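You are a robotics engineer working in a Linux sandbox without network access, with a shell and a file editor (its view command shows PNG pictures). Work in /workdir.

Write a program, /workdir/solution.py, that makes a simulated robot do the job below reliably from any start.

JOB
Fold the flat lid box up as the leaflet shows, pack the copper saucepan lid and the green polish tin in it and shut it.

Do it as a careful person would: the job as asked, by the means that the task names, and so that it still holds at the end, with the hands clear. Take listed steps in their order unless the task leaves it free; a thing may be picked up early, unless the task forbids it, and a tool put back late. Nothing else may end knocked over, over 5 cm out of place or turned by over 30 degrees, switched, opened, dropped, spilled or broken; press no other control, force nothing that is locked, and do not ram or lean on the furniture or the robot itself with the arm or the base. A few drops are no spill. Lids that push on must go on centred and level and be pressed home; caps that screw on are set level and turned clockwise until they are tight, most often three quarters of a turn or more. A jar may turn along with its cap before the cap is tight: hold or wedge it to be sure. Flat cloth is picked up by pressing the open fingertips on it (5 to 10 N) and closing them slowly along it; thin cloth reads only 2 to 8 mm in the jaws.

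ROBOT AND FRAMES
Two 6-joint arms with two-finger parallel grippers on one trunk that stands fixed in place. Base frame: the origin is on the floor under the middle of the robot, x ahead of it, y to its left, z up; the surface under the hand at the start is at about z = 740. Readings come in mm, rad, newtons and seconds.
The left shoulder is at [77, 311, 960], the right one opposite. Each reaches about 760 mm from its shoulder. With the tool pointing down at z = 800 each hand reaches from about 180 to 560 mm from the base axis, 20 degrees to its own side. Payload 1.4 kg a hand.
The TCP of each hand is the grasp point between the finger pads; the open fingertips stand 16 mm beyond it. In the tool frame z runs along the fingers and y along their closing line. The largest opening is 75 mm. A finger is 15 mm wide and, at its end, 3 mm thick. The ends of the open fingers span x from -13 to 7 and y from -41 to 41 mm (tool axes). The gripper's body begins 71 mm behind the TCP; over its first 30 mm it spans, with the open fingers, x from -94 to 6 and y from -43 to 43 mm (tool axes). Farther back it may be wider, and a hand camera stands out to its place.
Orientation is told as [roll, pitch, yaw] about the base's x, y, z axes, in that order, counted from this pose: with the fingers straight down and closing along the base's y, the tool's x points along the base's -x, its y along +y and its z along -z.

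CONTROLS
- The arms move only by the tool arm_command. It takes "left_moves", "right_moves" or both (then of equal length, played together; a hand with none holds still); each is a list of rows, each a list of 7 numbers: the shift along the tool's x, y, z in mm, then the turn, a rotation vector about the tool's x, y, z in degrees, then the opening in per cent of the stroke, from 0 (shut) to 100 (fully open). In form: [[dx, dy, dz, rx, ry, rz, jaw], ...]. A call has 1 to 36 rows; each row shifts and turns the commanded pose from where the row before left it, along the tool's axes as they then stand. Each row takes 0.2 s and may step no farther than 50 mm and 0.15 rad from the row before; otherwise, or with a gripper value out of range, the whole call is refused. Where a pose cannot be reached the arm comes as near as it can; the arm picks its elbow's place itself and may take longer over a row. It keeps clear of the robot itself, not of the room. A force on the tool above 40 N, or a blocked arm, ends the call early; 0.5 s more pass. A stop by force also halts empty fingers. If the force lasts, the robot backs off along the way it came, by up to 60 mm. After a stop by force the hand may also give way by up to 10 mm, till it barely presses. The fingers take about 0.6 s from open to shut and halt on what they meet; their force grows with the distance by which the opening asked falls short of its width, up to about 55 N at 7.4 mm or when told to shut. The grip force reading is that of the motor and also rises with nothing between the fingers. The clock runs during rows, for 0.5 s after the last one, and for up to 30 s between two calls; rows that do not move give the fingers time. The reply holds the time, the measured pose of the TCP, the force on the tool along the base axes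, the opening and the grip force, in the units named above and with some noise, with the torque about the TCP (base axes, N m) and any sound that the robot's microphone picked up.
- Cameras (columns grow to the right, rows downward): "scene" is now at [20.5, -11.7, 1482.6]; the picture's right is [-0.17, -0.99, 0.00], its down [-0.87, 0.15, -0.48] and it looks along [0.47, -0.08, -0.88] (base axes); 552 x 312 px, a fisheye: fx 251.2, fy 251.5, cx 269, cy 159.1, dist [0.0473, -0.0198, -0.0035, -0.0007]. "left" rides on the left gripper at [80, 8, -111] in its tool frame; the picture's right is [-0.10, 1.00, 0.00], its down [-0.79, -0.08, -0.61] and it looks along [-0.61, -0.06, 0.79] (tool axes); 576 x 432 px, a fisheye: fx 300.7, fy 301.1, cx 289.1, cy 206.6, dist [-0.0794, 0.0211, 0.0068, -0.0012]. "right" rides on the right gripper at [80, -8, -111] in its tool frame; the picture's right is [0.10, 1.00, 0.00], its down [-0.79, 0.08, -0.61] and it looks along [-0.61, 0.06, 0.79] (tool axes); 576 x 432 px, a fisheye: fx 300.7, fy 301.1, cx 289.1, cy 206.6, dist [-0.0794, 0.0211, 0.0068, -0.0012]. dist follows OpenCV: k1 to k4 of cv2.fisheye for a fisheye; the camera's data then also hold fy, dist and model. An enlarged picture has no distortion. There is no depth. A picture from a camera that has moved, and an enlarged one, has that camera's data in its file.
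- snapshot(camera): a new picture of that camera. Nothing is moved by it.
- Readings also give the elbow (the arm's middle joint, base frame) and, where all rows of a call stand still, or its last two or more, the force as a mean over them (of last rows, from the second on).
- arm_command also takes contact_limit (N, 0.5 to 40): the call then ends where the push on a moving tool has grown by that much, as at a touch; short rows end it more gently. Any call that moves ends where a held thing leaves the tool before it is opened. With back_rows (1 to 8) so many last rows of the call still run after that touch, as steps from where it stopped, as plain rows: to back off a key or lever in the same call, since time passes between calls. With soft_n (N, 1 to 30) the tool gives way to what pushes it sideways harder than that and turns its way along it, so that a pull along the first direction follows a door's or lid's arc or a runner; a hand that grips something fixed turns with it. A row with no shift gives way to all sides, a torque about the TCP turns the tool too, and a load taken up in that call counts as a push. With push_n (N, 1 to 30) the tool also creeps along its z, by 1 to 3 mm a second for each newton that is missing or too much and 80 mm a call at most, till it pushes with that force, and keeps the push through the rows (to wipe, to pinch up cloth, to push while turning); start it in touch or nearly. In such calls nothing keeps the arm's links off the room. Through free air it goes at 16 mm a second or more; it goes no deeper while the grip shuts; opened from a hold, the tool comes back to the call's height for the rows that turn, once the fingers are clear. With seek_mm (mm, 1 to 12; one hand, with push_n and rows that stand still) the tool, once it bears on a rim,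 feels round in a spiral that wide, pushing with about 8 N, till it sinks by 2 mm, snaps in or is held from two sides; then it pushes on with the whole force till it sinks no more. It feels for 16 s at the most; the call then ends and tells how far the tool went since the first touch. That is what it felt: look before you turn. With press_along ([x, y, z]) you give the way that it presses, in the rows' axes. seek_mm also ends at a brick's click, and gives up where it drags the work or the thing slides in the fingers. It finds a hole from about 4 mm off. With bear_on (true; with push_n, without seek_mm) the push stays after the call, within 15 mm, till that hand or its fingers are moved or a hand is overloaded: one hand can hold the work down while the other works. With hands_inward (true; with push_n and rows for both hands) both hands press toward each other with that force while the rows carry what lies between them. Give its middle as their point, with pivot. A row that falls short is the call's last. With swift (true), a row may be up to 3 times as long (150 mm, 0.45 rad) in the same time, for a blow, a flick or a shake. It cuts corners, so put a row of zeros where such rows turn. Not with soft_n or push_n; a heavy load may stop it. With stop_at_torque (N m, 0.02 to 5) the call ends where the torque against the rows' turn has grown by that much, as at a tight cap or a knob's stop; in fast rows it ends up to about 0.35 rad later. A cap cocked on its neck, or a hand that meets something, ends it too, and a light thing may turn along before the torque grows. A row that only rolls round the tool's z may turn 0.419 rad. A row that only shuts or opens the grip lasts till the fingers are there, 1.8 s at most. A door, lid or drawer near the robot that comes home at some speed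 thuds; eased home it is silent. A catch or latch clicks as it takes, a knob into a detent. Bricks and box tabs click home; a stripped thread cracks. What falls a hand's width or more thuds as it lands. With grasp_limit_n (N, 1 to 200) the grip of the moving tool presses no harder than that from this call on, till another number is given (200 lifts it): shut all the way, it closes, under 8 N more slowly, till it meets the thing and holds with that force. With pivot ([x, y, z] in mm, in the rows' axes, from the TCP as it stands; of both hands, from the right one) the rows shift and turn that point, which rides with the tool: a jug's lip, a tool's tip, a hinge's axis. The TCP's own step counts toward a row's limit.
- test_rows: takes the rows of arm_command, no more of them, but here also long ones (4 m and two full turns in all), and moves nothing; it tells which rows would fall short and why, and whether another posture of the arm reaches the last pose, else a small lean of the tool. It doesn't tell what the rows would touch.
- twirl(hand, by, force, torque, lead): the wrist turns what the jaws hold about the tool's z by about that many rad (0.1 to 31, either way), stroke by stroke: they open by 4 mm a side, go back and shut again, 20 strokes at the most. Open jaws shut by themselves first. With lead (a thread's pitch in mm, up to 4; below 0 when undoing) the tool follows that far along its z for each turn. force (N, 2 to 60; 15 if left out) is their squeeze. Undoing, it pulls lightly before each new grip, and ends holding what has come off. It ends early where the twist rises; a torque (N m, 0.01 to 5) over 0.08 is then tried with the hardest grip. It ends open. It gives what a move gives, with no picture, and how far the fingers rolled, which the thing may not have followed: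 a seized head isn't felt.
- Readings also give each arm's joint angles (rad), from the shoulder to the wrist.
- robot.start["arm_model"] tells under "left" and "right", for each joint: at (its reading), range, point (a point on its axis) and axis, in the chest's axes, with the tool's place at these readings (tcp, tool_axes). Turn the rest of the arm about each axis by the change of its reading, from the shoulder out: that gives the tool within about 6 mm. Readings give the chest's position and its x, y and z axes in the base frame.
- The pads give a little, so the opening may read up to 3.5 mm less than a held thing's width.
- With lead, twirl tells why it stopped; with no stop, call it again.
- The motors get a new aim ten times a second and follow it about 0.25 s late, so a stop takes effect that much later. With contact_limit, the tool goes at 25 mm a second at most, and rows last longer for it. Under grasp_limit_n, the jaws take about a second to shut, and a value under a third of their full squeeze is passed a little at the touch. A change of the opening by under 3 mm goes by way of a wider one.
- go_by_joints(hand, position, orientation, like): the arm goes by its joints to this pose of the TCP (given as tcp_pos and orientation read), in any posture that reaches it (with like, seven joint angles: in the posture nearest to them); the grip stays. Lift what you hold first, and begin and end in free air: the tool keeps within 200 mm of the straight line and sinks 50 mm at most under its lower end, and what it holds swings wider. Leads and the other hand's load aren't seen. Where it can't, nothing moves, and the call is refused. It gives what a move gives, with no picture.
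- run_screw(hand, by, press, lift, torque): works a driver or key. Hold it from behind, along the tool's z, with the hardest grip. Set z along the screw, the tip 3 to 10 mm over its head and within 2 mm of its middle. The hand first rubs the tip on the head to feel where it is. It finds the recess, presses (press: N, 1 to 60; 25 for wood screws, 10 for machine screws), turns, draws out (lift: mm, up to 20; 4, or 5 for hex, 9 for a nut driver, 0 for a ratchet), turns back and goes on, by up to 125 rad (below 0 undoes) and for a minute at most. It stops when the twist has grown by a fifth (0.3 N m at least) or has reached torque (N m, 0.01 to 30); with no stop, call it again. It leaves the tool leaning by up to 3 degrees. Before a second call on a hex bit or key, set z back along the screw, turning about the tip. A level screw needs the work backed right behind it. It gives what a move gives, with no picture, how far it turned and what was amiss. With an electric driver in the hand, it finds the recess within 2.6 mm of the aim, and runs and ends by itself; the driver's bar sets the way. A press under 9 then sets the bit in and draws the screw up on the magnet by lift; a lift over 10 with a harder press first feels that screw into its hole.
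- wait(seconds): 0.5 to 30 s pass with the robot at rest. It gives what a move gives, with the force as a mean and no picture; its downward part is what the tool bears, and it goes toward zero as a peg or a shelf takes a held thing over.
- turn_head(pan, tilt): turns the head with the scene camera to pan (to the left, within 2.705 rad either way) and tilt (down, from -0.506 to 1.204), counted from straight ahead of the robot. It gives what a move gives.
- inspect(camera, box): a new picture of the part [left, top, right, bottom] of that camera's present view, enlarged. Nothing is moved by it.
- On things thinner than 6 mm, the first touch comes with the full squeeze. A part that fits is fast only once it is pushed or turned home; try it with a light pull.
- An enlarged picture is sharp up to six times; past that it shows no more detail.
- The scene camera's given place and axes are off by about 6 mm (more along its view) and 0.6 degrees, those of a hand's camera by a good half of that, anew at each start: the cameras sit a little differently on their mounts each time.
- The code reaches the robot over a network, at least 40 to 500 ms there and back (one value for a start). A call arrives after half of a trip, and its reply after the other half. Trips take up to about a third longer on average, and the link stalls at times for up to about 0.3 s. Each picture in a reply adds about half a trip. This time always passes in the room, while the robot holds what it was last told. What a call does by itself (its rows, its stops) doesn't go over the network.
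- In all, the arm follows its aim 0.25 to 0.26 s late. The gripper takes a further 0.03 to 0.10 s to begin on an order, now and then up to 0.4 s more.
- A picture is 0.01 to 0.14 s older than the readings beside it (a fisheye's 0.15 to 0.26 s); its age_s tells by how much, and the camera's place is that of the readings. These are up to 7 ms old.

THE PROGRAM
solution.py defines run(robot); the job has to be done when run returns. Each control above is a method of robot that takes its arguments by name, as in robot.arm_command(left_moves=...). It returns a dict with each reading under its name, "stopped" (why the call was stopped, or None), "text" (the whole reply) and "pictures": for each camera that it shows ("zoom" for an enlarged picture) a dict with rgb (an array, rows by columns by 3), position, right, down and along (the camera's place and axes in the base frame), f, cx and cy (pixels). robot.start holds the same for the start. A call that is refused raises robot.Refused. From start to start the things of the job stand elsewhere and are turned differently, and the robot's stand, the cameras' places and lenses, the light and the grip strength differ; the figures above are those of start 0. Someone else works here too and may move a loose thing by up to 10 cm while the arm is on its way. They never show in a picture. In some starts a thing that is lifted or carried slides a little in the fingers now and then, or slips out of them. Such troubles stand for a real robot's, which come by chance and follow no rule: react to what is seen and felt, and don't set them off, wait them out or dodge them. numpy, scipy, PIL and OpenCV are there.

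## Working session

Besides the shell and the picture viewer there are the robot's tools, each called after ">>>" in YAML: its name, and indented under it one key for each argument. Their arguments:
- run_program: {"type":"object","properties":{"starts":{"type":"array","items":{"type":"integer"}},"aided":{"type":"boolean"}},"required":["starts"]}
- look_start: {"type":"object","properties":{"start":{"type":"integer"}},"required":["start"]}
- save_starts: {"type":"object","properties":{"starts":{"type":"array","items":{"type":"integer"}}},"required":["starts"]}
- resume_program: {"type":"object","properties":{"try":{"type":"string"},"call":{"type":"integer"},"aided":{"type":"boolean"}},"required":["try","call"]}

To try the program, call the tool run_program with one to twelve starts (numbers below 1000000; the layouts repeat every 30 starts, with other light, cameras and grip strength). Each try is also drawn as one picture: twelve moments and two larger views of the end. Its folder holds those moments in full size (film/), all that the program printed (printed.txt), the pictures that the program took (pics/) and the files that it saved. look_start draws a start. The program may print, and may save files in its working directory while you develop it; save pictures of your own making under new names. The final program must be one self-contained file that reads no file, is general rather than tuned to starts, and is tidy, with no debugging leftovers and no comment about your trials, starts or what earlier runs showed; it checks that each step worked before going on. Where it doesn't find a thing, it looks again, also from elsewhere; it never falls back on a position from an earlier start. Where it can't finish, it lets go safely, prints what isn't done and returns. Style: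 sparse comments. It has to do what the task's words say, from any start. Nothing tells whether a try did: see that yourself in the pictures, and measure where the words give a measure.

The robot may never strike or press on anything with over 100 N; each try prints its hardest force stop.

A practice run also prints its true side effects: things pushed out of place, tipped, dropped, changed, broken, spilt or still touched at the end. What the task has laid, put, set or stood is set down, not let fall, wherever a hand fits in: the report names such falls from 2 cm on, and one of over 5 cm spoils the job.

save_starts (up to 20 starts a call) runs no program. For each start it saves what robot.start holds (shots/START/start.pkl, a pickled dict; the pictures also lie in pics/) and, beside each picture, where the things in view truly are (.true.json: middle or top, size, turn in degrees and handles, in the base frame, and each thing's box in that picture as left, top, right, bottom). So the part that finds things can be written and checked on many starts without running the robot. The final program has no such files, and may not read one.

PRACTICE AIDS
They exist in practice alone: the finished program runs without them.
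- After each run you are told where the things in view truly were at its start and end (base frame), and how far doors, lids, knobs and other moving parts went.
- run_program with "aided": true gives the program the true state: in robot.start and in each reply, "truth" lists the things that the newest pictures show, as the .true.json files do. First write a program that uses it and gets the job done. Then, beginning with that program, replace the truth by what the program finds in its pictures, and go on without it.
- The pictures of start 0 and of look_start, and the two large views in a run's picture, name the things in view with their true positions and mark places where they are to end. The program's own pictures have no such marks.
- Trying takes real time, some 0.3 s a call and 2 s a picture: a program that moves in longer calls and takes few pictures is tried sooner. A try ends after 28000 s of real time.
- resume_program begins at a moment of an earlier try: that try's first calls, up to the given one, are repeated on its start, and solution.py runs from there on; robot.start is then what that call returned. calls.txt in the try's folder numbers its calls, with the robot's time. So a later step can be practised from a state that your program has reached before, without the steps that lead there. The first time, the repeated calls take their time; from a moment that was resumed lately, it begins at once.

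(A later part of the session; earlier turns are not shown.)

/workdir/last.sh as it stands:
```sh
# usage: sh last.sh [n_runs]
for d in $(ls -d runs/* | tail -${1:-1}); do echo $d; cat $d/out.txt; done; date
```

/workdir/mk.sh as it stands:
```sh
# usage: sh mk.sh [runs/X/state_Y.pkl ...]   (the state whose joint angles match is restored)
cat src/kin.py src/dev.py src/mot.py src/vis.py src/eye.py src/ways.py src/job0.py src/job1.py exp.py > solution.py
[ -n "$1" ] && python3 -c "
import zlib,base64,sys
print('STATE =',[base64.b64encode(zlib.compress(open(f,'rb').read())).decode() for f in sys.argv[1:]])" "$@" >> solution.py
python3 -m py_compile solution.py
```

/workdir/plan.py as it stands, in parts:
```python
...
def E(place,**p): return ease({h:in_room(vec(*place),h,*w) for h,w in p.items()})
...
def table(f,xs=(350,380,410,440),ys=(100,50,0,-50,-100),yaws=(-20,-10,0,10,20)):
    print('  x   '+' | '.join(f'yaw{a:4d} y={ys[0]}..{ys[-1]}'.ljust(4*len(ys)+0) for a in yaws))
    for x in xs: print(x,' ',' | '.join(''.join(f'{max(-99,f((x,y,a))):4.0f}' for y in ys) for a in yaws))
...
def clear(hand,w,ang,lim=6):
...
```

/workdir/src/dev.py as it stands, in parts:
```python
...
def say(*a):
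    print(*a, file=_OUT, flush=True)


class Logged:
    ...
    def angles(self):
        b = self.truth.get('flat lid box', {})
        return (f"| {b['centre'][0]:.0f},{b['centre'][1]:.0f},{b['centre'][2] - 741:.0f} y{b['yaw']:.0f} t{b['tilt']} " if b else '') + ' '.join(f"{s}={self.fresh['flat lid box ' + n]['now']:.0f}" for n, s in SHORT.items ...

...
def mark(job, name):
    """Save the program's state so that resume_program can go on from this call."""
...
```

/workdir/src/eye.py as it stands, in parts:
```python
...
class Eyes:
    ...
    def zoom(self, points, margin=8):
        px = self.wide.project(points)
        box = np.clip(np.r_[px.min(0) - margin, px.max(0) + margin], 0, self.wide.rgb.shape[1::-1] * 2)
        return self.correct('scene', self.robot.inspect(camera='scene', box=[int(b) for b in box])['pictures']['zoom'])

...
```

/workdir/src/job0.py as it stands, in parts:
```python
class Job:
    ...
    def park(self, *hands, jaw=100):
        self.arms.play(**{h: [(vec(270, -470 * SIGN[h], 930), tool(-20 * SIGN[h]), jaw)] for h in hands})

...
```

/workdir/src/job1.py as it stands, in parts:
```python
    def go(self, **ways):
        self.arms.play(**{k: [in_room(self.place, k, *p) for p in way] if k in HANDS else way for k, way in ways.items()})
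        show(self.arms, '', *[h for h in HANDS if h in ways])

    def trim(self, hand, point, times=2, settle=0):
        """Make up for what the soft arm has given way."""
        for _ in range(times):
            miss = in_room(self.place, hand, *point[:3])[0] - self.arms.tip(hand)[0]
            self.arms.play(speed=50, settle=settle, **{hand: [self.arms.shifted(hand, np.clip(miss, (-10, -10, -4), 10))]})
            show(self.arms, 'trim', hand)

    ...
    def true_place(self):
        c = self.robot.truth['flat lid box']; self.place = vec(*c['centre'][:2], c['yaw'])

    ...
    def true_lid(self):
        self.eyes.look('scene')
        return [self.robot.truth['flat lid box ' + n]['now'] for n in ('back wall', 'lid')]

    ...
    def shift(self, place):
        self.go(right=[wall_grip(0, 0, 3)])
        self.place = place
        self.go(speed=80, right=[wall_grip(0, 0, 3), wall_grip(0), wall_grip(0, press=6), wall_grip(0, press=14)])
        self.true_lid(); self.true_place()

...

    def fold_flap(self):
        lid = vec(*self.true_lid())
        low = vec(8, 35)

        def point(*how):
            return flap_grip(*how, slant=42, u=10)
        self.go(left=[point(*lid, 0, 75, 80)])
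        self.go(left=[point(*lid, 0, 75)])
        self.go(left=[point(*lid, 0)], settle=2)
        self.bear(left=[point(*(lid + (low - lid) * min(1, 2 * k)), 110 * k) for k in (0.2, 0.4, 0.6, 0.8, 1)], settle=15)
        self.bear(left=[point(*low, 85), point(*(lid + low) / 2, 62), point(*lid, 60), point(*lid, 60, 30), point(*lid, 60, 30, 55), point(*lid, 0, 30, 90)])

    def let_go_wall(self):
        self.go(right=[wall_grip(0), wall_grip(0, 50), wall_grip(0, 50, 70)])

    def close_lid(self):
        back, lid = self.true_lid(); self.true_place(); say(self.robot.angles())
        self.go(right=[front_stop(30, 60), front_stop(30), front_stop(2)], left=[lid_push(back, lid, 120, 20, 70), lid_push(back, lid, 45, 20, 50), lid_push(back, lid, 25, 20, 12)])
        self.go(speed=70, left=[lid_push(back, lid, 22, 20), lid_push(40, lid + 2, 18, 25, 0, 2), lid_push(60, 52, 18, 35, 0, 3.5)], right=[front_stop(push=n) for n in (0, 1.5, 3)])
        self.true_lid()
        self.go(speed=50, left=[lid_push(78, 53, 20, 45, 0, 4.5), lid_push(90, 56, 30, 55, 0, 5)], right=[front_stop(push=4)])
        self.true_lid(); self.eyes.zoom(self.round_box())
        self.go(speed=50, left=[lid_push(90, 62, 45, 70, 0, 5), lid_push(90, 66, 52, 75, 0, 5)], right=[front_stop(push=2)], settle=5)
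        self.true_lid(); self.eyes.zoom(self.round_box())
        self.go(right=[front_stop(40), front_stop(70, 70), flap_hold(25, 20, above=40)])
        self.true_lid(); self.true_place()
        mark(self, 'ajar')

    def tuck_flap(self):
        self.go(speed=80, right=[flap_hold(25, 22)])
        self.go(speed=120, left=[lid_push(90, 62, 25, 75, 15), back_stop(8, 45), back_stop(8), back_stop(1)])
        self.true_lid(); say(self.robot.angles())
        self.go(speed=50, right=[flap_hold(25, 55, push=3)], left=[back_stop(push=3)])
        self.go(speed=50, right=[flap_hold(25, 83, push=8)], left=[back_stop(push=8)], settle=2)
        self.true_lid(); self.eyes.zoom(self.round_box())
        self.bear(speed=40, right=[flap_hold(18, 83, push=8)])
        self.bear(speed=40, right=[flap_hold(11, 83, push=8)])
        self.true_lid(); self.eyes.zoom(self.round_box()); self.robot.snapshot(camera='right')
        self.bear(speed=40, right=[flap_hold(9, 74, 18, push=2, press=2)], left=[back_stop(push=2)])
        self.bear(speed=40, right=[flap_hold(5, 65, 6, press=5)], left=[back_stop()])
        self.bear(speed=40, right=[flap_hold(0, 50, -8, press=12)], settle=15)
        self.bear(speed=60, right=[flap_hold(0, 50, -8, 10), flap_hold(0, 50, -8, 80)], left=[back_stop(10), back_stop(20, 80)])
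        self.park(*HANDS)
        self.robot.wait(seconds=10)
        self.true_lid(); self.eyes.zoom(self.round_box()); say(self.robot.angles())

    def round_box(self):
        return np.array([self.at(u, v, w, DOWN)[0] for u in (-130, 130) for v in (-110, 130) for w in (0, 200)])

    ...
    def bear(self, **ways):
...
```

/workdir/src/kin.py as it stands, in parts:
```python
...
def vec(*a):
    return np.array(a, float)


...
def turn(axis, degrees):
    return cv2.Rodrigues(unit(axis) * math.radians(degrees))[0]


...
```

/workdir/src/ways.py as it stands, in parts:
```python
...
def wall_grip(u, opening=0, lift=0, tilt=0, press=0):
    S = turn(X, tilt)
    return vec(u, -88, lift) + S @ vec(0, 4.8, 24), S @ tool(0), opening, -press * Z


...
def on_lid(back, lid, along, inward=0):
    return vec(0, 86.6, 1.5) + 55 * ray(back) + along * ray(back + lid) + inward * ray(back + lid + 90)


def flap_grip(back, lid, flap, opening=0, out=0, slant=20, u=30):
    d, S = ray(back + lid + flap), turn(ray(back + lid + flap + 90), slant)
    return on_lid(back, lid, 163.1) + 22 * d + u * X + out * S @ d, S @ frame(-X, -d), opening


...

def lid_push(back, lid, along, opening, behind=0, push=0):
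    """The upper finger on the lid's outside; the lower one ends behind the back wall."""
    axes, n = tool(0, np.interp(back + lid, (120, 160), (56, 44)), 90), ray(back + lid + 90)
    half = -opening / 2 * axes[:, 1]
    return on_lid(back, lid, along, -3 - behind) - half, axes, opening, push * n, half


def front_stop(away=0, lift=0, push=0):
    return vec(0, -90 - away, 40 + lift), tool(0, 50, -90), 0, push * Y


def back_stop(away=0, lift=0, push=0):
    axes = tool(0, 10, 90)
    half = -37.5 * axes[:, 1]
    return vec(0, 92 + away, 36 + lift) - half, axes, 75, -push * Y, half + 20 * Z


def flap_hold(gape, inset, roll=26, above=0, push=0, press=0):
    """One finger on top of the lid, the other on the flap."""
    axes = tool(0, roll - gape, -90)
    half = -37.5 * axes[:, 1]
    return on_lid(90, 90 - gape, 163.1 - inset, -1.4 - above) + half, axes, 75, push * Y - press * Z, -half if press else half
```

```bash
cd /workdir && sh last.sh
```

```text
runs/047_start21
245  r at [-0.1 -77.4 119 ] o74.6 g0 err [-0 1 2] F [-1 -1 2]  | 399,-11,0 y-8 t0 S-=89 S+=89 FE-=90 BE-=89 BE+=89 FW=90 WT=85 IW=94 BW=86 LID=77 W-=88 W+=90 FL=58
246  l at [ 1.8 129 32.8] o75.0 g0 err [2 -2 3] F [-6 2 2]  | 399,-12,0 BW=85 LID=70
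| 399,-12,0 y-8 t0 S-=89 FE-=90 BE-=89 BE+=89 FW=90 WT=85 IW=94 BW=85 LID=70 W-=88 W+=90 FL=58
248  l at [ 1.1 126.9 33 ] o74.9 g0 err [2 3 2] F [-6 3 1] r at [-1.2 -38.4 104.8] o74.6 g1 err [-0 -5 1] F [-6 -6 0]  | 400,-15,1 t1 BW=86 LID=73 FL=70
249  l at [ 1.5 124.4 32.3] o74.4 g0 err [1 17 -2] F [4 5 -0] r at [-8.9 -27.2 93.9] o75.0 g2 err [-10 -36 -2] F [5 -3 3] gap16 | 398,-13,0 t0 S-=89 BW=87 LID=80 FL=60
252  r at [-8.3 -32.1 79.9] o75.0 g2 err [-10 -35 -5] F [5 -2 2] gap24 | 398,-12,0 LID=86 W+=89 FL=51
253  r at [-8.2 -32.1 70.4] o75.0 g2 err [-10 -32 -3] F [3 -7 12] gap29 | BE-=90 BE+=90 BW=88 LID=91 FL=3
257  l at [ 1.7 126.1 31.9] o75.0 g0 err [2 1 1] F [-0 1 1] r at [-5 -31.5 69.1] o74.5 g0 err [-5 1 4] F [-6 -4 4]  | 399,-13,0 FL=7
258  l at [-2.2 148.5 30.3] o75.0 g0 err [1 -2 1] F [5 -1 -1] r at [-5.8 -30.2 63.5] o74.5 g0 err [-0 1 2] F [-5 -5 2]  | 402,-33,0 y-7 BE-=89 FL=11
259  r at [-6.4 -32.3 62.3] o74.6 g0 err [-3 13 9] F [-1 -2 14]  | 402,-35,0 FL=6
260  l at [ 0.2 173.9 109.4] o75.0 g0 err [3 -2 -0] F [2 -1 -3] r at [-6.7 -38.4 141.2] o74.6 g0 err [-0 -1 -2] F [-2 -1 -2]  | 401,-38,0 BE+=89 BW=85 LID=70 FL=21
| 401,-38,0 y-7 t0 FE-=90 FW=90 WT=85 IW=94 FL=21
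== MARK end call 264 time 459.4 | 401,-38,0 y-7 t0 FE-=90 FW=90 WT=85 IW=94 FL=21
real time 29.110620260238647 calls 264
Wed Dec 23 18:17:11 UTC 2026
```

```bash
cd /workdir
python3 - <<'E'
s=open('src/job1.py').read()
a=s.index("        self.go(speed=50, right=[flap_hold(25, 55"); b=s.index("        self.true_lid(); self.eyes.zoom(self.round_box())\n        self.bear(speed=40, right=[flap_hold(18")
s=s[:a]+'''        self.go(speed=50, right=[flap_hold(25, 35, 52, 6), flap_hold(25, 52, 52, 6, 2.5)], left=[back_stop(), back_stop(push=2.5)])
        self.go(speed=50, right=[flap_hold(25, 68, 52, 6, 4.7)], left=[back_stop(push=4.7)])
        self.trim('right', flap_hold(25, 68, 52, 6), 1)
        self.robot.snapshot(camera='right')
        self.go(speed=50, right=[flap_hold(25, 72, 40, 0, 5.8)], left=[back_stop(push=5.8)])
        self.go(speed=50, right=[flap_hold(25, 78, 33, 0, 6.3), flap_hold(25, 82, push=8)], left=[back_stop(push=6.3), back_stop(push=8)], settle=2)
'''+s[b:]
s=s.replace("self.go(speed=80, right=[flap_hold(25, 22)])","self.go(speed=80, right=[flap_hold(25, 10, 52, 30), flap_hold(25, 15, 52, 6)])")
open('src/job1.py','w').write(s)
E
sh mk.sh runs/046_start21/state_ajar.pkl
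```

```text
(no output)
```

>>> resume_program:
  try: "046_start21"
  call: 243
  aided: true

```text
start 21: the program ran to its end; ended at 455 s after 20 calls; force stops 1, the hardest at 42 N; side effects: lid box lid is still touched; lid box back is still touched; lid box flap is still touched; lid box does not stay where it was left; picture: runs/048_start21/film.png
truly, at the start (base frame, mm): flat lid box middle [379.0, -1.0, 741.0], turned -12.0 degrees; copper saucepan lid middle [353.0, 476.0, 755.0], turned -112.0 degrees; flat lid box inside top [380.0, 1.0, 743.0], turned -12.0 degrees; green polish tin middle [512.0, -229.0, 749.0], turned -179.0 degrees; flat lid box inner wall middle [344.0, -173.0, 741.0], turned to -0.0 degrees (shut 90.0, open 0.0); flat lid box wall top middle [350.0, -143.0, 741.0], turned to -0.0 degrees (shut 90.0, open 0.0); flat lid box left lid wing middle [309.0, 245.0, 741.0], turned to 0.0 degrees (shut 90.0, open 0.0); flat lid box lid flap middle [445.0, 320.0, 741.0], turned to 0.0 degrees (shut 90.0, open 0.0); flat lid box front wall middle [357.0, -113.0, 741.0], turned to -0.0 degrees (shut 90.0, open 0.0); flat lid box left front ear middle [230.0, -85.0, 741.0], turned to -0.0 degrees (shut 90.0, open 0.0); flat lid box right front ear middle [483.0, -137.0, 741.0], turned to -0.0 degrees (shut 90.0, open 0.0); flat lid box lid middle [424.0, 218.0, 741.0], turned to 0.0 degrees (shut 90.0, open 0.0); flat lid box left back ear middle [276.0, 135.0, 741.0], turned to 0.0 degrees (shut 90.0, open 0.0)
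truly, at the end (base frame, mm): flat lid box middle [405.0, -24.0, 746.0], turned -6.0 degrees; copper saucepan lid middle [347.0, 483.0, 755.0], turned -112.0 degrees; green polish tin middle [512.0, -229.0, 749.0], turned -179.0 degrees; flat lid box lid middle [410.0, 27.0, 858.0], turned to 55.8 degrees (shut 90.0, open 0.0); flat lid box back wall middle [415.0, 70.0, 768.0], turned to 75.7 degrees (shut 90.0, open 0.0); flat lid box lid flap middle [403.0, -45.0, 913.0], turned to 72.4 degrees (shut 90.0, open 0.0); flat lid box left back ear middle [342.0, 68.0, 769.0], turned to 89.3 degrees (shut 90.0, open 0.0); flat lid box left lid wing middle [312.0, 18.0, 847.0], turned to 89.5 degrees (shut 90.0, open 0.0); flat lid box wall top middle [397.0, -104.0, 805.0], turned to 84.9 degrees (shut 90.0, open 0.0); flat lid box inner wall middle [397.0, -102.0, 778.0], turned to 94.3 degrees (shut 90.0, open 0.0); flat lid box front wall middle [396.0, -109.0, 778.0], turned to 89.5 degrees (shut 90.0, open 0.0); flat lid box right side middle [506.0, -33.0, 773.0], turned to 90.0 degrees (shut 90.0, open 0.0); flat lid box left side middle [304.0, -12.0, 773.0], turned to 90.2 degrees (shut 90.0, open 0.0); flat lid box left front ear middle [325.0, -98.0, 777.0], turned to 89.6 degrees (shut 90.0, open 0.0); leaflet middle [722.0, 115.0, 873.0], turned -84.0 degrees
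truly, parts that move: flat lid box inner wall turns from 90 (shut) to 0 (open) degrees: -0 at the start, -0 to 94.3 on the way, 94.3 at the end; flat lid box wall top turns from 90 (shut) to 0 (open) degrees: -0 at the start, -0 to 85.2 on the way, 84.9 at the end; flat lid box left lid wing turns from 90 (shut) to 0 (open) degrees: 0 at the start, 0 to 90 on the way, 89.5 at the end; flat lid box lid flap turns from 90 (shut) to 0 (open) degrees: 0 at the start, 0 to 81 on the way, 72.4 at the end; flat lid box front wall turns from 90 (shut) to 0 (open) degrees: -0 at the start, -0 to 89.5 on the way, 89.5 at the end; flat lid box left front ear turns from 90 (shut) to 0 (open) degrees: -0 at the start, -0 to 89.6 on the way, 89.6 at the end; flat lid box right front ear turns from 90 (shut) to 0 (open) degrees: -0 at the start, -0 to -0 on the way, -0 at the end; flat lid box lid turns from 90 (shut) to 0 (open) degrees: 0 at the start, 0 to 77.5 on the way, 55.8 at the end
```

```bash
cd /workdir && sh last.sh
```

```text
runs/048_start21
245  r at [-0.2 -78.8 111 ] o74.6 g0 err [-0 -1 2] F [-0 0 3]  | 399,-11,0 y-8 t0 S-=89 BE-=89 FW=90 WT=85 BW=86 LID=77 W-=88 FL=58
246  l at [ 1.3 129 33.2] o75.0 g0 err [1 -2 4] F [-0 0 2]  | 399,-12,0 BW=85 LID=69
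| 399,-12,0 y-8 t0 S-=89 BE-=89 FW=90 WT=85 BW=85 LID=69 W-=88 FL=58
248  l at [ 2.3 128.6 33.7] o75.0 g0 err [3 1 3] F [-5 3 0] r at [-0.7 -34.3 97.1] o74.6 g0 err [0 -3 0] F [-4 -4 0]  | 399,-17,0 BW=84 LID=65 FL=61
249  l at [ 1.3 129.8 33.3] o75.0 g0 err [2 2 1] F [3 -0 -0] r at [-1.9 -6 93.9] o74.6 g0 err [-1 -2 0] F [-2 -2 2] gap54 | 398,-24,0 BW=83 LID=60 FL=60
250 trim r at [-0.9 -10.4 90.9] o74.6 g0 err [-1 0 1] F [1 1 -0]  | 398,-27,0 LID=61 FL=59
252  l at [ 0.5 133.8 34 ] o74.8 g0 err [3 5 1] F [-9 3 1] r at [-1.4 8.9 100.4] o75.0 g2 err [0 4 7] F [-1 -3 5] gap44 | 399,-28,0 FE-=90 IW=94 BW=78 LID=55 FL=66
253  l at [ 1.6 141.9 32.4] o74.4 g0 err [3 19 -2] F [-4 8 -0] r at [-1.6 28.8 109.6] o75.0 g3 err [1 6 14] F [-3 -9 17] gap17 | 400,-29,10 y-7 t7 BE-=88 BW=74 FL=68
256  r at [-2.1 19.7 101.8] o75.0 g2 err [0 -0 17] F [-2 -11 26] gap24 | 400,-29,2 t1 S+=89 FL=69
257  r at [-3.6 23.7 95.5] o75.0 g3 err [-1 7 22] F [-4 -10 31] gap29 | 400,-29,0 t0 S-=90 S+=90 BE-=89 LID=56 W-=90 FL=81
261  l at [ 1 139.5 32.3] o75.0 g0 err [3 -1 2] F [2 -1 -0] r at [-3.2 9.6 90.4] o75.1 g3 err [1 26 25] F [-6 -7 28]  | 401,-29,0 BE-=91 BW=76 FL=74
262  l at [ 1 145.1 29.5] o75.0 g0 err [1 -1 0] F [3 -1 -1] r at [-3.7 13.2 92.6] o75.1 g3 err [2 49 31] F [-9 -7 34]  | 402,-29,6 y-6 t4 BE-=90
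   ! 263 stops so far: 1, the hardest at 42 N | stopped in row 2 (right hand): the force on the tool passed its limit at 42 N (the readings are from after the stop); the commanded pose is now the measured one
<run_path>.Stopped: stopped in row 2 (right hand): the force on the tool passed its limit at 42 N (the readings are from after the stop); the commanded pose is now the measured one
 [240, 984, 955, 975, 756, 310]
263 crash l at [-1.9 140.4 29.1] o75.0 g0 err [1 -1 -0] F [0 -0 -1] r at [-1.8 18.1 103.7] o75.0 g2 err [0 0 0] F [-2 -5 13] gap37 | 405,-24,5 t3 BE-=89 FL=72
== MARK end call 263 time 454.8 | 405,-24,5 y-6 t3 S-=90 S+=90 FE-=90 BE-=89 FW=90 WT=85 IW=94 BW=76 LID=56 W-=90 FL=72
real time 19.889037609100342 calls 263
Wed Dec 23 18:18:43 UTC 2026
```

```bash
cd /workdir
cat > f2.py <<'E'
exec(open('plan.py').read())
kw=dict(xs=(380,410,440),ys=(30,0,-30,-60,-90),yaws=(-30,-20,-10,0,10))
for low in ((8,35),(15,45)):
 for slant,u in ((45,10),(55,10),(65,0)):
  print(low,slant,u,[clear('left',flap_grip(*low,f,slant=slant,u=u),{'back':low[0],'lid':low[1],'wing+':90,'wing-':90,'flap':-90},8) for f in (0,70,110,142)])
  table(lambda P:min(E(P,left=flap_grip(*k,slant=slant,u=u),right=wall_grip(0)) for k in ((20,52,0,75,45),(20,52,0),(*low,55),(*low,100),(*low,142),(20,50,80,30,30))),**kw)
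E
python3 f2.py
```

```text
(8, 35) 45 10 ['', '', '', 'lid/A(x5,z13):8 wing-/cam(x25,z-120):8']
  x   yaw -30 y=30..-90    | yaw -20 y=30..-90    | yaw -10 y=30..-90    | yaw   0 y=30..-90    | yaw  10 y=30..-90   
380    -43 -36 -30 -22 -15 |  -52 -46 -40 -34 -28 |  -66 -63 -63 -68 -81 |  -99 -99 -99 -99 -99 |  -73 -71 -76 -84 -96
410    -30 -24 -18 -11  -4 |  -39 -34 -28 -22 -16 |  -51 -47 -45 -44 -47 |  -80 -99 -99 -99 -99 |  -99 -92 -92 -99 -99
440    -18 -13  -7  -0   7 |  -26 -21 -16 -10  -4 |  -37 -33 -30 -27 -26 |  -58 -66 -87 -99 -99 |  -99 -99 -99 -99 -99
(8, 35) 55 10 ['', '', '', 'lid/A(x5,z13):7 lid/body(x-50,z-89):5 wing-/cam(x10,z-120):5']
  x   yaw -30 y=30..-90    | yaw -20 y=30..-90    | yaw -10 y=30..-90    | yaw   0 y=30..-90    | yaw  10 y=30..-90   
380    -51 -44 -37 -29 -21 |  -61 -54 -46 -38 -30 |  -71 -63 -56 -49 -44 |  -85 -84 -90 -99 -99 |  -99 -86 -74 -77 -85
410    -37 -32 -25 -18 -11 |  -47 -41 -34 -27 -19 |  -56 -50 -43 -36 -30 |  -67 -64 -63 -68 -85 |  -99 -99 -99 -99 -99
440    -24 -20 -14  -7  -0 |  -34 -28 -22 -15  -8 |  -42 -37 -31 -24 -18 |  -52 -48 -45 -44 -47 |  -83 -99 -99 -99 -99
(8, 35) 65 0 ['', '', 'wing-/body(x-5,z-76):2', 'lid/A(x5,z13):7 lid/body(x-50,z-89):-2 wing-/body(x-44,z-105):-9']
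  x   yaw -30 y=30..-90    | yaw -20 y=30..-90    | yaw -10 y=30..-90    | yaw   0 y=30..-90    | yaw  10 y=30..-90   
380    -63 -57 -50 -42 -33 |  -76 -69 -60 -50 -41 |  -87 -77 -67 -57 -47 |  -95 -85 -77 -70 -67 |  -99 -99 -99 -77 -76
410    -48 -43 -37 -30 -22 |  -61 -54 -47 -39 -30 |  -71 -63 -54 -45 -36 |  -79 -70 -62 -54 -48 |  -91 -94 -99 -99 -99
440    -34 -30 -24 -18 -11 |  -46 -40 -34 -27 -20 |  -56 -49 -42 -34 -26 |  -63 -56 -48 -41 -34 |  -72 -69 -70 -85 -99
(15, 45) 45 10 ['', '', '', 'lid/A(x5,z13):8 side-/body(x-44,z-166):2 wing-/cam(x25,z-120):8']
  x   yaw -30 y=30..-90    | yaw -20 y=30..-90    | yaw -10 y=30..-90    | yaw   0 y=30..-90    | yaw  10 y=30..-90   
380    -84 -79 -74 -68 -62 |  -99 -98 -95 -93 -90 |  -99 -99 -99 -99 -99 |  -99 -99 -99 -99 -99 |  -99 -99 -99 -99 -99
410    -70 -65 -60 -55 -49 |  -85 -82 -79 -76 -73 |  -99 -99 -99 -99 -99 |  -99 -99 -99 -99 -99 |  -99 -99 -99 -99 -99
440    -56 -52 -47 -42 -36 |  -70 -67 -64 -60 -56 |  -91 -92 -92 -93 -93 |  -99 -99 -99 -99 -99 |  -99 -99 -99 -99 -99
(15, 45) 55 10 ['', '', '', 'lid/A(x5,z13):7 lid/body(x-50,z-89):5 wing-/cam(x10,z-120):5']
  x   yaw -30 y=30..-90    | yaw -20 y=30..-90    | yaw -10 y=30..-90    | yaw   0 y=30..-90    | yaw  10 y=30..-90   
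380    -81 -74 -68 -61 -53 |  -93 -87 -81 -76 -70 |  -99 -99 -99 -99 -99 |  -99 -99 -99 -99 -99 |  -99 -99 -99 -99 -99
410    -67 -61 -55 -48 -41 |  -78 -73 -67 -62 -56 |  -93 -90 -87 -85 -83 |  -99 -99 -99 -99 -99 |  -99 -99 -99 -99 -99
440    -53 -48 -43 -37 -30 |  -64 -59 -54 -49 -43 |  -78 -74 -71 -68 -65 |  -99 -99 -99 -99 -99 |  -99 -99 -99 -99 -99
(15, 45) 65 0 ['', '', 'wing-/body(x-5,z-76):2', 'lid/A(x5,z13):7 lid/body(x-50,z-89):-2 wing-/body(x-44,z-105):-9']
  x   yaw -30 y=30..-90    | yaw -20 y=30..-90    | yaw -10 y=30..-90    | yaw   0 y=30..-90    | yaw  10 y=30..-90   
380    -84 -77 -69 -61 -52 |  -95 -88 -79 -71 -63 |  -99 -99 -93 -86 -80 |  -99 -99 -99 -99 -99 |  -99 -99 -99 -99 -99
410    -69 -63 -56 -49 -41 |  -80 -73 -66 -58 -51 |  -91 -84 -77 -71 -65 |  -99 -99 -99 -99 -99 |  -99 -99 -99 -99 -99
440    -55 -50 -44 -37 -30 |  -65 -60 -53 -46 -39 |  -76 -70 -64 -57 -51 |  -88 -85 -81 -79 -77 |  -99 -99 -99 -99 -99
```

```bash
cd /workdir && cat > f2.py <<'E'
exec(open('plan.py').read())
kw=dict(xs=(380,410,440),ys=(30,0,-30,-60,-90),yaws=(-25,-20,-15,-10,0))
low=(0,36)
for slant,u in ((35,10),(45,10)):
  print(low,slant,u)
  table(lambda P:min(E(P,left=flap_grip(*k,slant=slant,u=u),right=wall_grip(0)) for k in ((20,52,0,75,45),(20,52,0),(*low,55),(*low,100),(*low,136),(8,50,76,30,40))),**kw)
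print('close')
table(lambda P:min([E(P,left=lid_push(*k),right=front_stop()) for k in ((10,50,45,20,45),(10,50,25,20),(90,66,52,75))]+[E(P,left=back_stop(),right=flap_hold(*k)) for k in ((22,20),(22,80),(0,50,-8))]),**kw)
E
python3 f2.py
```

```text
(0, 36) 35 10
  x   yaw -25 y=30..-90    | yaw -20 y=30..-90    | yaw -15 y=30..-90    | yaw -10 y=30..-90    | yaw   0 y=30..-90   
380     19  30  42  38  32 |   23  38  33  26  21 |   34  28  21  16  12 |   24  17  12  10  10 |   10  13  12 -15 -37
410     27  37  48  43  37 |   31  43  38  31  26 |   38  33  26  20  15 |   29  22  16  11  10 |   10  10  14  -8 -37
440     36  45  54  48  42 |   39  49  43  36  30 |   44  38  31  25  20 |   33  26  20  15  11 |   12  10  11   6 -34
(0, 36) 45 10
  x   yaw -25 y=30..-90    | yaw -20 y=30..-90    | yaw -15 y=30..-90    | yaw -10 y=30..-90    | yaw   0 y=30..-90   
380     -7   2  11  22  34 |   -7   3  15  27  39 |   -5   8  22  33  26 |    1  19  26  20  14 |   16  10   8  10  13
410      4  11  20  29  40 |    3  12  22  33  45 |    4  15  27  39  32 |    9  22  33  26  20 |   22  15   9   8   9
440     14  21  29  37  47 |   14  21  30  40  50 |   14  23  33  44  38 |   17  28  38  31  25 |   28  20  13   9   8
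close
  x   yaw -25 y=30..-90    | yaw -20 y=30..-90    | yaw -15 y=30..-90    | yaw -10 y=30..-90    | yaw   0 y=30..-90   
380    -42 -36 -29 -22 -15 |  -18  -3  10  21  24 |   16  29  41  52  52 |   40  52  52  52  52 |   45  52  52  52  52
410    -53 -48 -45 -43 -42 |  -36 -30 -23 -15  -7 |   -9   7  21  26  30 |   26  40  52  52  52 |   30  43  52  52  52
440    -82 -78 -75 -73 -72 |  -53 -47 -43 -39 -37 |  -29 -22 -14  -6  -0 |    3  19  27  33  25 |    6  23  38  48  52
```

```bash
cd /workdir && python3 - <<'E'
s=open('src/job1.py').read()
a=s.index('    def fold_flap'); b=s.index('    def let_go_wall')
s=s[:a]+'''    def fold_flap(self):
        lid = vec(*self.true_lid())
        low = vec(0, 35)

        def point(*how):
            return flap_grip(*how, slant=37, u=10)
        self.go(left=[point(*lid, 0, 75, 80)])
        self.go(left=[point(*lid, 0, 75)])
        self.go(left=[point(*lid, 0)], settle=2)
        self.bear(left=[point(*(lid + (low - lid) * k), 137 * k) for k in (0.2, 0.4, 0.6, 0.8, 1)], settle=15)
        self.bear(left=[point(4, 42, 105), point(7, 50, 77), point(7, 50, 77, 30), point(7, 50, 77, 30, 55), point(10, 60, 20, 30, 90)])

'''+s[b:]
a=s.index('    def tuck_flap'); b=s.index("        self.bear(speed=40, right=[flap_hold(0, 50, -8, press=12)]")
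s=s[:a]+'''    def tuck_flap(self):
        self.go(speed=80, right=[flap_hold(23, 35, 29)])
        self.go(speed=120, left=[lid_push(90, 62, 25, 75, 15), back_stop(12, 45), back_stop(12), back_stop(4)])
        self.true_lid(); say(self.robot.angles())
        mark(self, 'held')
        self.go(speed=50, right=[flap_hold(23, 58, 29), flap_hold(23, 70, 29, push=2)], left=[back_stop(4), back_stop(4, push=1)])
        self.go(speed=50, right=[flap_hold(23, 84, 29, push=4.5)], left=[back_stop(4, push=3)], settle=2)
        self.true_lid(); self.eyes.zoom(self.round_box())
        self.bear(speed=40, right=[flap_hold(17, 84, 29, push=4.5)])
        self.bear(speed=40, right=[flap_hold(12, 84, 25, push=4.5)])
        self.true_lid(); self.eyes.zoom(self.round_box()); self.robot.snapshot(camera='right')
        self.bear(speed=40, right=[flap_hold(8, 76, 15, push=2, press=2)], left=[back_stop(4, push=1)])
        self.bear(speed=40, right=[flap_hold(4, 65, 4, press=4)], left=[back_stop(4)])
'''+s[b:]
s=s.replace("flap_hold(25, 20, above=40)])","flap_hold(23, 35, 29, above=40)])")
open('src/job1.py','w').write(s)
E
cat > exp.py <<'E'


def go(job, a, robot):
    job.true_place()
    job.shift(vec(405, -15, -12))
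    job.fold_flap()
    job.let_go_wall()
    job.park('left')
    mark(job, 'flap')
    job.close_lid()
    job.tuck_flap()
E
sh mk.sh runs/045_start21/state_end.pkl
```

```text
(no output)
```

>>> resume_program:
  try: "045_start21"
  call: 219
  aided: true

```text
start 21: the program ran to its end; ended at 426 s after 14 calls; force stops 1, the hardest at 40 N; side effects: none; picture: runs/049_start21/film.png
truly, at the start (base frame, mm): flat lid box middle [379.0, -1.0, 741.0], turned -12.0 degrees; copper saucepan lid middle [353.0, 476.0, 755.0], turned -112.0 degrees; flat lid box inside top [380.0, 1.0, 743.0], turned -12.0 degrees; green polish tin middle [512.0, -229.0, 749.0], turned -179.0 degrees; flat lid box inner wall middle [344.0, -173.0, 741.0], turned to -0.0 degrees (shut 90.0, open 0.0); flat lid box wall top middle [350.0, -143.0, 741.0], turned to -0.0 degrees (shut 90.0, open 0.0); flat lid box left lid wing middle [309.0, 245.0, 741.0], turned to 0.0 degrees (shut 90.0, open 0.0); flat lid box lid flap middle [445.0, 320.0, 741.0], turned to 0.0 degrees (shut 90.0, open 0.0); flat lid box front wall middle [357.0, -113.0, 741.0], turned to -0.0 degrees (shut 90.0, open 0.0); flat lid box left front ear middle [230.0, -85.0, 741.0], turned to -0.0 degrees (shut 90.0, open 0.0); flat lid box right front ear middle [483.0, -137.0, 741.0], turned to -0.0 degrees (shut 90.0, open 0.0); flat lid box lid middle [424.0, 218.0, 741.0], turned to 0.0 degrees (shut 90.0, open 0.0); flat lid box left back ear middle [276.0, 135.0, 741.0], turned to 0.0 degrees (shut 90.0, open 0.0)
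truly, at the end (base frame, mm): flat lid box middle [404.0, -13.0, 741.0], turned -12.0 degrees; copper saucepan lid middle [347.0, 483.0, 755.0], turned -112.0 degrees; flat lid box inside top [404.0, -11.0, 743.0], turned -12.0 degrees; green polish tin middle [512.0, -229.0, 749.0], turned -179.0 degrees; flat lid box wall top middle [386.0, -95.0, 797.0], turned to 85.5 degrees (shut 90.0, open 0.0); flat lid box front wall middle [386.0, -98.0, 769.0], turned to 89.5 degrees (shut 90.0, open 0.0); flat lid box inner wall middle [387.0, -91.0, 770.0], turned to 93.8 degrees (shut 90.0, open 0.0); flat lid box lid middle [443.0, 173.0, 813.0], turned to 46.7 degrees (shut 90.0, open 0.0); flat lid box back wall middle [428.0, 98.0, 745.0], turned to 6.6 degrees (shut 90.0, open 0.0); flat lid box right lid wing middle [535.0, 138.0, 829.0], turned to 90.2 degrees (shut 90.0, open 0.0); flat lid box lid flap middle [450.0, 205.0, 896.0], turned to 77.8 degrees (shut 90.0, open 0.0); flat lid box left lid wing middle [345.0, 178.0, 829.0], turned to 88.3 degrees (shut 90.0, open 0.0); flat lid box right side middle [504.0, -34.0, 769.0], turned to 89.0 degrees (shut 90.0, open 0.0); flat lid box left side middle [304.0, 8.0, 769.0], turned to 89.0 degrees (shut 90.0, open 0.0); flat lid box left back ear middle [350.0, 83.0, 769.0], turned to 90.0 degrees (shut 90.0, open 0.0); flat lid box right back ear middle [492.0, 50.0, 769.0], turned to 97.0 degrees (shut 90.0, open 0.0)
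truly, parts that move: flat lid box inner wall turns from 90 (shut) to 0 (open) degrees: -0 at the start, -0 to 93.8 on the way, 93.8 at the end; flat lid box wall top turns from 90 (shut) to 0 (open) degrees: -0 at the start, -0 to 86.7 on the way, 85.5 at the end; flat lid box left lid wing turns from 90 (shut) to 0 (open) degrees: 0 at the start, 0 to 88.3 on the way, 88.3 at the end; flat lid box lid flap turns from 90 (shut) to 0 (open) degrees: 0 at the start, -3.9 to 137.5 on the way, 77.8 at the end; flat lid box front wall turns from 90 (shut) to 0 (open) degrees: -0 at the start, -0 to 89.9 on the way, 89.5 at the end; flat lid box left front ear turns from 90 (shut) to 0 (open) degrees: -0 at the start, -0 to 89.6 on the way, 89.6 at the end; flat lid box right front ear turns from 90 (shut) to 0 (open) degrees: -0 at the start, -0 to -0 on the way, -0 at the end; flat lid box lid turns from 90 (shut) to 0 (open) degrees: 0 at the start, 0 to 54.5 on the way, 46.7 at the end
```

```bash
cd /workdir && sh last.sh
```

```text
runs/049_start21
221  r at [ 1.3 -84 26.7] o8.6 g55 err [1 -1 -0] F [6 -1 -2]  | 418,-54,1 y27 t0 S-=89 S+=89 FE-=90 BE-=90 BE+=97 FW=90 WT=87 IW=94 BW=20 LID=54 W-=88 FL=-4
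222  r at [ 1.6 -85.5 23.9] o8.6 g55 err [-2 3 10] F [5 3 17]  | 403,-14,0 y-11
225  l at [-37.3 207.3 261.5] o75.0 g0 err [1 0 2] F [3 -1 3]  |
226  l at [10.4 186.5 200.6] o75.0 g0 err [0 -3 3] F [-3 1 1]  | W+=90
227  l at [11.2 186.7 200.6] o2.0 g56 err [1 -3 3] F [-4 -0 0]  |
228  l at [ 7.9 250.3 99.5] o2.0 g55 err [3 -2 1] F [0 -2 3]  | 404,-13,0 y-12 LID=34 FL=138
229  l at [-46.1 193.4 259.7] o30.0 g0 err [2 -1 2] F [4 -1 2]  | BE-=90 BW=7 LID=47 FL=78
230  r at [ 0.7 -85.4 94.6] o49.6 g0 err [0 -1 1] F [2 2 -3]  | WT=86
== MARK flap call 231 time 422.2 | 404,-13,0 y-12 t0 S-=89 S+=89 FE-=90 BE-=90 BE+=97 FW=90 WT=86 IW=94 BW=7 LID=47 W-=88 W+=90
| 404,-13,0 y-12 t0 S-=89 S+=89 FE-=90 BE-=90 BE+=97 FW=90 WT=86 IW=94 BW=7 LID=47 W-=88 W+=90
   ! 233 stops so far: 1, the hardest at 40 N | stopped in row 13 (left hand): the force on the tool passed its limit at 40 N (the readings are from after the stop); the commanded pose is now the measured one
<run_path>.Stopped: stopped in row 13 (left hand): the force on the tool passed its limit at 40 N (the readings are from after the stop); the commanded pose is now the measured one
 [240, 986, 928, 756, 310]
233 crash l at [ 1.8 223.9 11.5] o19.9 g0 err [0 0 0] F [-0 -1 1] r at [ 1.9 -119.9 49.1] o0.0 g38 err [0 0 0] F [2 1 -5]  | W+=90
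== MARK end call 233 time 425.4 | 404,-13,0 y-12 t0 S-=89 S+=89 FE-=90 BE-=90 FW=90 WT=86 IW=94 BW=7 LID=47 W-=88 W+=90 FL=78
real time 34.91868567466736 calls 233
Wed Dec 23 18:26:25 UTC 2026
```

```bash
cd /workdir && python3 - <<'E'
s=open('src/ways.py').read()
s=s.replace("def lid_push(back, lid, along, opening, behind=0, push=0):","def lid_push(back, lid, along, opening, push=0, away=0, lift=0):").replace("return on_lid(back, lid, along, -3 - behind) - half, axes, opening, push * n, half","return on_lid(back, lid, along, -3) + vec(0, away, lift) - half, axes, opening, push * n, half")
s=s.replace("(120, 160), (56, 44))","(60, 120, 160), (53, 56, 44))")
open('src/ways.py','w').write(s)
s=open('src/job1.py').read()
a=s.index('    def close_lid'); b=s.index("        self.go(right=[front_stop(40)")
s=s[:a]+'''    def close_lid(self):
        back, lid = self.true_lid(); self.true_place(); say(self.robot.angles())
        self.go(right=[front_stop(30, 60), front_stop(30)], left=[lid_push(10, 50, 12, 0, 0, 110, 110), lid_push(10, 50, 12, 0, 0, 50, 15)])
        self.go(speed=90, right=[front_stop(2)], left=[lid_push(10, 50, 12, 0, 0, 30), lid_push(10, 50, 12, 0)])
        self.go(speed=70, left=[lid_push(30, 50, 12, 10, 2), lid_push(55, 52, 12, 25, 3.5)], right=[front_stop(push=n) for n in (1.5, 3)])
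        self.true_lid()
        self.go(speed=50, left=[lid_push(78, 53, 16, 42, 4.5), lid_push(88, 56, 28, 55, 5)], right=[front_stop(push=4)])
        self.true_lid()
        self.go(speed=50, left=[lid_push(88, 60, 45, 70, 4), lid_push(88, 64, 52, 75, 3)], right=[front_stop(push=2)], settle=5)
        self.true_lid()
'''+s[b:]
s=s.replace("lid_push(90, 62, 25, 75, 15)","lid_push(90, 62, 25, 75, 0, 7, 14)")
open('src/job1.py','w').write(s)
E
cat > exp.py <<'E'


def go(job, a, robot):
    job.close_lid()
    job.tuck_flap()
E
sh mk.sh runs/049_start21/state_flap.pkl
```

```text
(no output)
```

>>> resume_program:
  try: "049_start21"
  call: 231
  aided: true

```text
start 21: the program ran to its end; ended at 426 s after 3 calls; force stops 0; side effects: none; picture: runs/050_start21/film.png
truly, at the start (base frame, mm): flat lid box middle [379.0, -1.0, 741.0], turned -12.0 degrees; copper saucepan lid middle [353.0, 476.0, 755.0], turned -112.0 degrees; flat lid box inside top [380.0, 1.0, 743.0], turned -12.0 degrees; green polish tin middle [512.0, -229.0, 749.0], turned -179.0 degrees; flat lid box inner wall middle [344.0, -173.0, 741.0], turned to -0.0 degrees (shut 90.0, open 0.0); flat lid box wall top middle [350.0, -143.0, 741.0], turned to -0.0 degrees (shut 90.0, open 0.0); flat lid box left lid wing middle [309.0, 245.0, 741.0], turned to 0.0 degrees (shut 90.0, open 0.0); flat lid box lid flap middle [445.0, 320.0, 741.0], turned to 0.0 degrees (shut 90.0, open 0.0); flat lid box front wall middle [357.0, -113.0, 741.0], turned to -0.0 degrees (shut 90.0, open 0.0); flat lid box left front ear middle [230.0, -85.0, 741.0], turned to -0.0 degrees (shut 90.0, open 0.0); flat lid box right front ear middle [483.0, -137.0, 741.0], turned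 to -0.0 degrees (shut 90.0, open 0.0); flat lid box lid middle [424.0, 218.0, 741.0], turned to 0.0 degrees (shut 90.0, open 0.0); flat lid box left back ear middle [276.0, 135.0, 741.0], turned to 0.0 degrees (shut 90.0, open 0.0)
truly, at the end (base frame, mm): flat lid box middle [404.0, -13.0, 741.0], turned -12.0 degrees; copper saucepan lid middle [347.0, 483.0, 755.0], turned -112.0 degrees; flat lid box inside top [404.0, -11.0, 743.0], turned -12.0 degrees; green polish tin middle [512.0, -229.0, 749.0], turned -179.0 degrees; flat lid box lid flap middle [450.0, 205.0, 896.0], turned to 77.8 degrees (shut 90.0, open 0.0); flat lid box wall top middle [386.0, -95.0, 797.0], turned to 85.5 degrees (shut 90.0, open 0.0); flat lid box front wall middle [386.0, -98.0, 769.0], turned to 89.5 degrees (shut 90.0, open 0.0); flat lid box inner wall middle [387.0, -91.0, 770.0], turned to 93.8 degrees (shut 90.0, open 0.0); flat lid box lid middle [443.0, 173.0, 813.0], turned to 46.7 degrees (shut 90.0, open 0.0); flat lid box left lid wing middle [345.0, 178.0, 829.0], turned to 88.3 degrees (shut 90.0, open 0.0); flat lid box right lid wing middle [535.0, 138.0, 829.0], turned to 90.2 degrees (shut 90.0, open 0.0); flat lid box right side middle [504.0, -34.0, 769.0], turned to 89.0 degrees (shut 90.0, open 0.0); flat lid box left side middle [304.0, 8.0, 769.0], turned to 89.0 degrees (shut 90.0, open 0.0); flat lid box back wall middle [428.0, 98.0, 745.0], turned to 6.6 degrees (shut 90.0, open 0.0); flat lid box left back ear middle [350.0, 83.0, 769.0], turned to 90.0 degrees (shut 90.0, open 0.0); flat lid box right back ear middle [492.0, 50.0, 769.0], turned to 97.0 degrees (shut 90.0, open 0.0)
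truly, parts that move: flat lid box inner wall turns from 90 (shut) to 0 (open) degrees: -0 at the start, -0 to 93.8 on the way, 93.8 at the end; flat lid box wall top turns from 90 (shut) to 0 (open) degrees: -0 at the start, -0 to 86.7 on the way, 85.5 at the end; flat lid box left lid wing turns from 90 (shut) to 0 (open) degrees: 0 at the start, 0 to 88.3 on the way, 88.3 at the end; flat lid box lid flap turns from 90 (shut) to 0 (open) degrees: 0 at the start, -3.9 to 137.5 on the way, 77.8 at the end; flat lid box front wall turns from 90 (shut) to 0 (open) degrees: -0 at the start, -0 to 89.9 on the way, 89.5 at the end; flat lid box left front ear turns from 90 (shut) to 0 (open) degrees: -0 at the start, -0 to 89.6 on the way, 89.6 at the end; flat lid box right front ear turns from 90 (shut) to 0 (open) degrees: -0 at the start, -0 to -0 on the way, -0 at the end; flat lid box lid turns from 90 (shut) to 0 (open) degrees: 0 at the start, 0 to 54.5 on the way, 46.7 at the end
```

```bash
cd /workdir && sh last.sh
```

```text
runs/050_start21
| 404,-13,0 y-12 t0 S-=89 S+=89 FE-=90 BE-=90 BE+=97 FW=90 WT=86 IW=94 BW=7 LID=47 W-=88 W+=90
<run_path>.Stopped: left hand out of reach, approached as far as the arm can: row 8 (row 8: joint 4 at its end (1 is at the shoulder); short by 8.0 mm and 0.035 rad)
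 [240, 981, 928, 756, 310]
234 crash l at [ 0.5 262.9 129.6] o0.0 g42 err [0 0 0] F [-8 -4 -1] r at [ 1.2 -121.5 101 ] o0.0 g38 err [0 0 0] F [-0 -0 2]  | 404,-13,0 y-12 t0 S-=89 S+=89 FE-=90 BE-=90 FW=90 WT=86 IW=94 BW=7 LID=47 W-=88 W+=90 FL=78
== MARK end call 234 time 425.7 | 404,-13,0 y-12 t0 S-=89 S+=89 FE-=90 BE-=90 FW=90 WT=86 IW=94 BW=7 LID=47 W-=88 W+=90 FL=78
real time 2.373188018798828 calls 234
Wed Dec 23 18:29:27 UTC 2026
```

```bash
cd /workdir && python3 - <<'E'
s=open('src/ways.py').read()
s=s.replace("    half = -opening / 2 * axes[:, 1]\n    return on_lid(back, lid, along, -3)","    axes = turn(Z, 15 - opening / 5) @ axes\n    half = -opening / 2 * axes[:, 1]\n    return on_lid(back, lid, along, -3)")
open('src/ways.py','w').write(s)
E
sh mk.sh runs/049_start21/state_flap.pkl
```

```text
(no output)
```

>>> resume_program:
  try: "049_start21"
  call: 231
  aided: true

```text
start 21: the program ran to its end; ended at 469 s after 32 calls; force stops 0; side effects: none; picture: runs/051_start21/film.png
truly, at the start (base frame, mm): flat lid box middle [379.0, -1.0, 741.0], turned -12.0 degrees; copper saucepan lid middle [353.0, 476.0, 755.0], turned -112.0 degrees; flat lid box inside top [380.0, 1.0, 743.0], turned -12.0 degrees; green polish tin middle [512.0, -229.0, 749.0], turned -179.0 degrees; flat lid box inner wall middle [344.0, -173.0, 741.0], turned to -0.0 degrees (shut 90.0, open 0.0); flat lid box wall top middle [350.0, -143.0, 741.0], turned to -0.0 degrees (shut 90.0, open 0.0); flat lid box left lid wing middle [309.0, 245.0, 741.0], turned to 0.0 degrees (shut 90.0, open 0.0); flat lid box lid flap middle [445.0, 320.0, 741.0], turned to 0.0 degrees (shut 90.0, open 0.0); flat lid box front wall middle [357.0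, -113.0, 741.0], turned to -0.0 degrees (shut 90.0, open 0.0); flat lid box left front ear middle [230.0, -85.0, 741.0], turned to -0.0 degrees (shut 90.0, open 0.0); flat lid box right front ear middle [483.0, -137.0, 741.0], turned to -0.0 degrees (shut 90.0, open 0.0); flat lid box lid middle [424.0, 218.0, 741.0], turned to 0.0 degrees (shut 90.0, open 0.0); flat lid box left back ear middle [276.0, 135.0, 741.0], turned to 0.0 degrees (shut 90.0, open 0.0)
truly, at the end (base frame, mm): flat lid box middle [396.0, -42.0, 741.0], turned -11.0 degrees; copper saucepan lid middle [347.0, 483.0, 755.0], turned -112.0 degrees; flat lid box inside top [397.0, -40.0, 743.0], turned -11.0 degrees; green polish tin middle [512.0, -229.0, 749.0], turned -179.0 degrees; flat lid box lid flap middle [384.0, -106.0, 859.0], turned to 77.8 degrees (shut 90.0, open 0.0); flat lid box wall top middle [380.0, -124.0, 797.0], turned to 84.6 degrees (shut 90.0, open 0.0); flat lid box front wall middle [380.0, -127.0, 769.0], turned to 89.5 degrees (shut 90.0, open 0.0); flat lid box left front ear middle [309.0, -110.0, 770.0], turned to 89.6 degrees (shut 90.0, open 0.0); flat lid box inner wall middle [381.0, -120.0, 770.0], turned to 94.6 degrees (shut 90.0, open 0.0)
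truly, parts that move: flat lid box inner wall turns from 90 (shut) to 0 (open) degrees: -0 at the start, -0 to 94.6 on the way, 94.6 at the end; flat lid box wall top turns from 90 (shut) to 0 (open) degrees: -0 at the start, -0 to 85.5 on the way, 84.6 at the end; flat lid box left lid wing turns from 90 (shut) to 0 (open) degrees: 0 at the start, 0 to 88.3 on the way, 87.8 at the end; flat lid box lid flap turns from 90 (shut) to 0 (open) degrees: 0 at the start, 0 to 116.9 on the way, 77.8 at the end; flat lid box front wall turns from 90 (shut) to 0 (open) degrees: -0 at the start, -0 to 90.4 on the way, 89.5 at the end; flat lid box left front ear turns from 90 (shut) to 0 (open) degrees: -0 at the start, -0 to 90 on the way, 89.6 at the end; flat lid box right front ear turns from 90 (shut) to 0 (open) degrees: -0 at the start, -0 to -0 on the way, -0 at the end; flat lid box lid turns from 90 (shut) to 0 (open) degrees: 0 at the start, 0 to 83.5 on the way, 66.2 at the end
```

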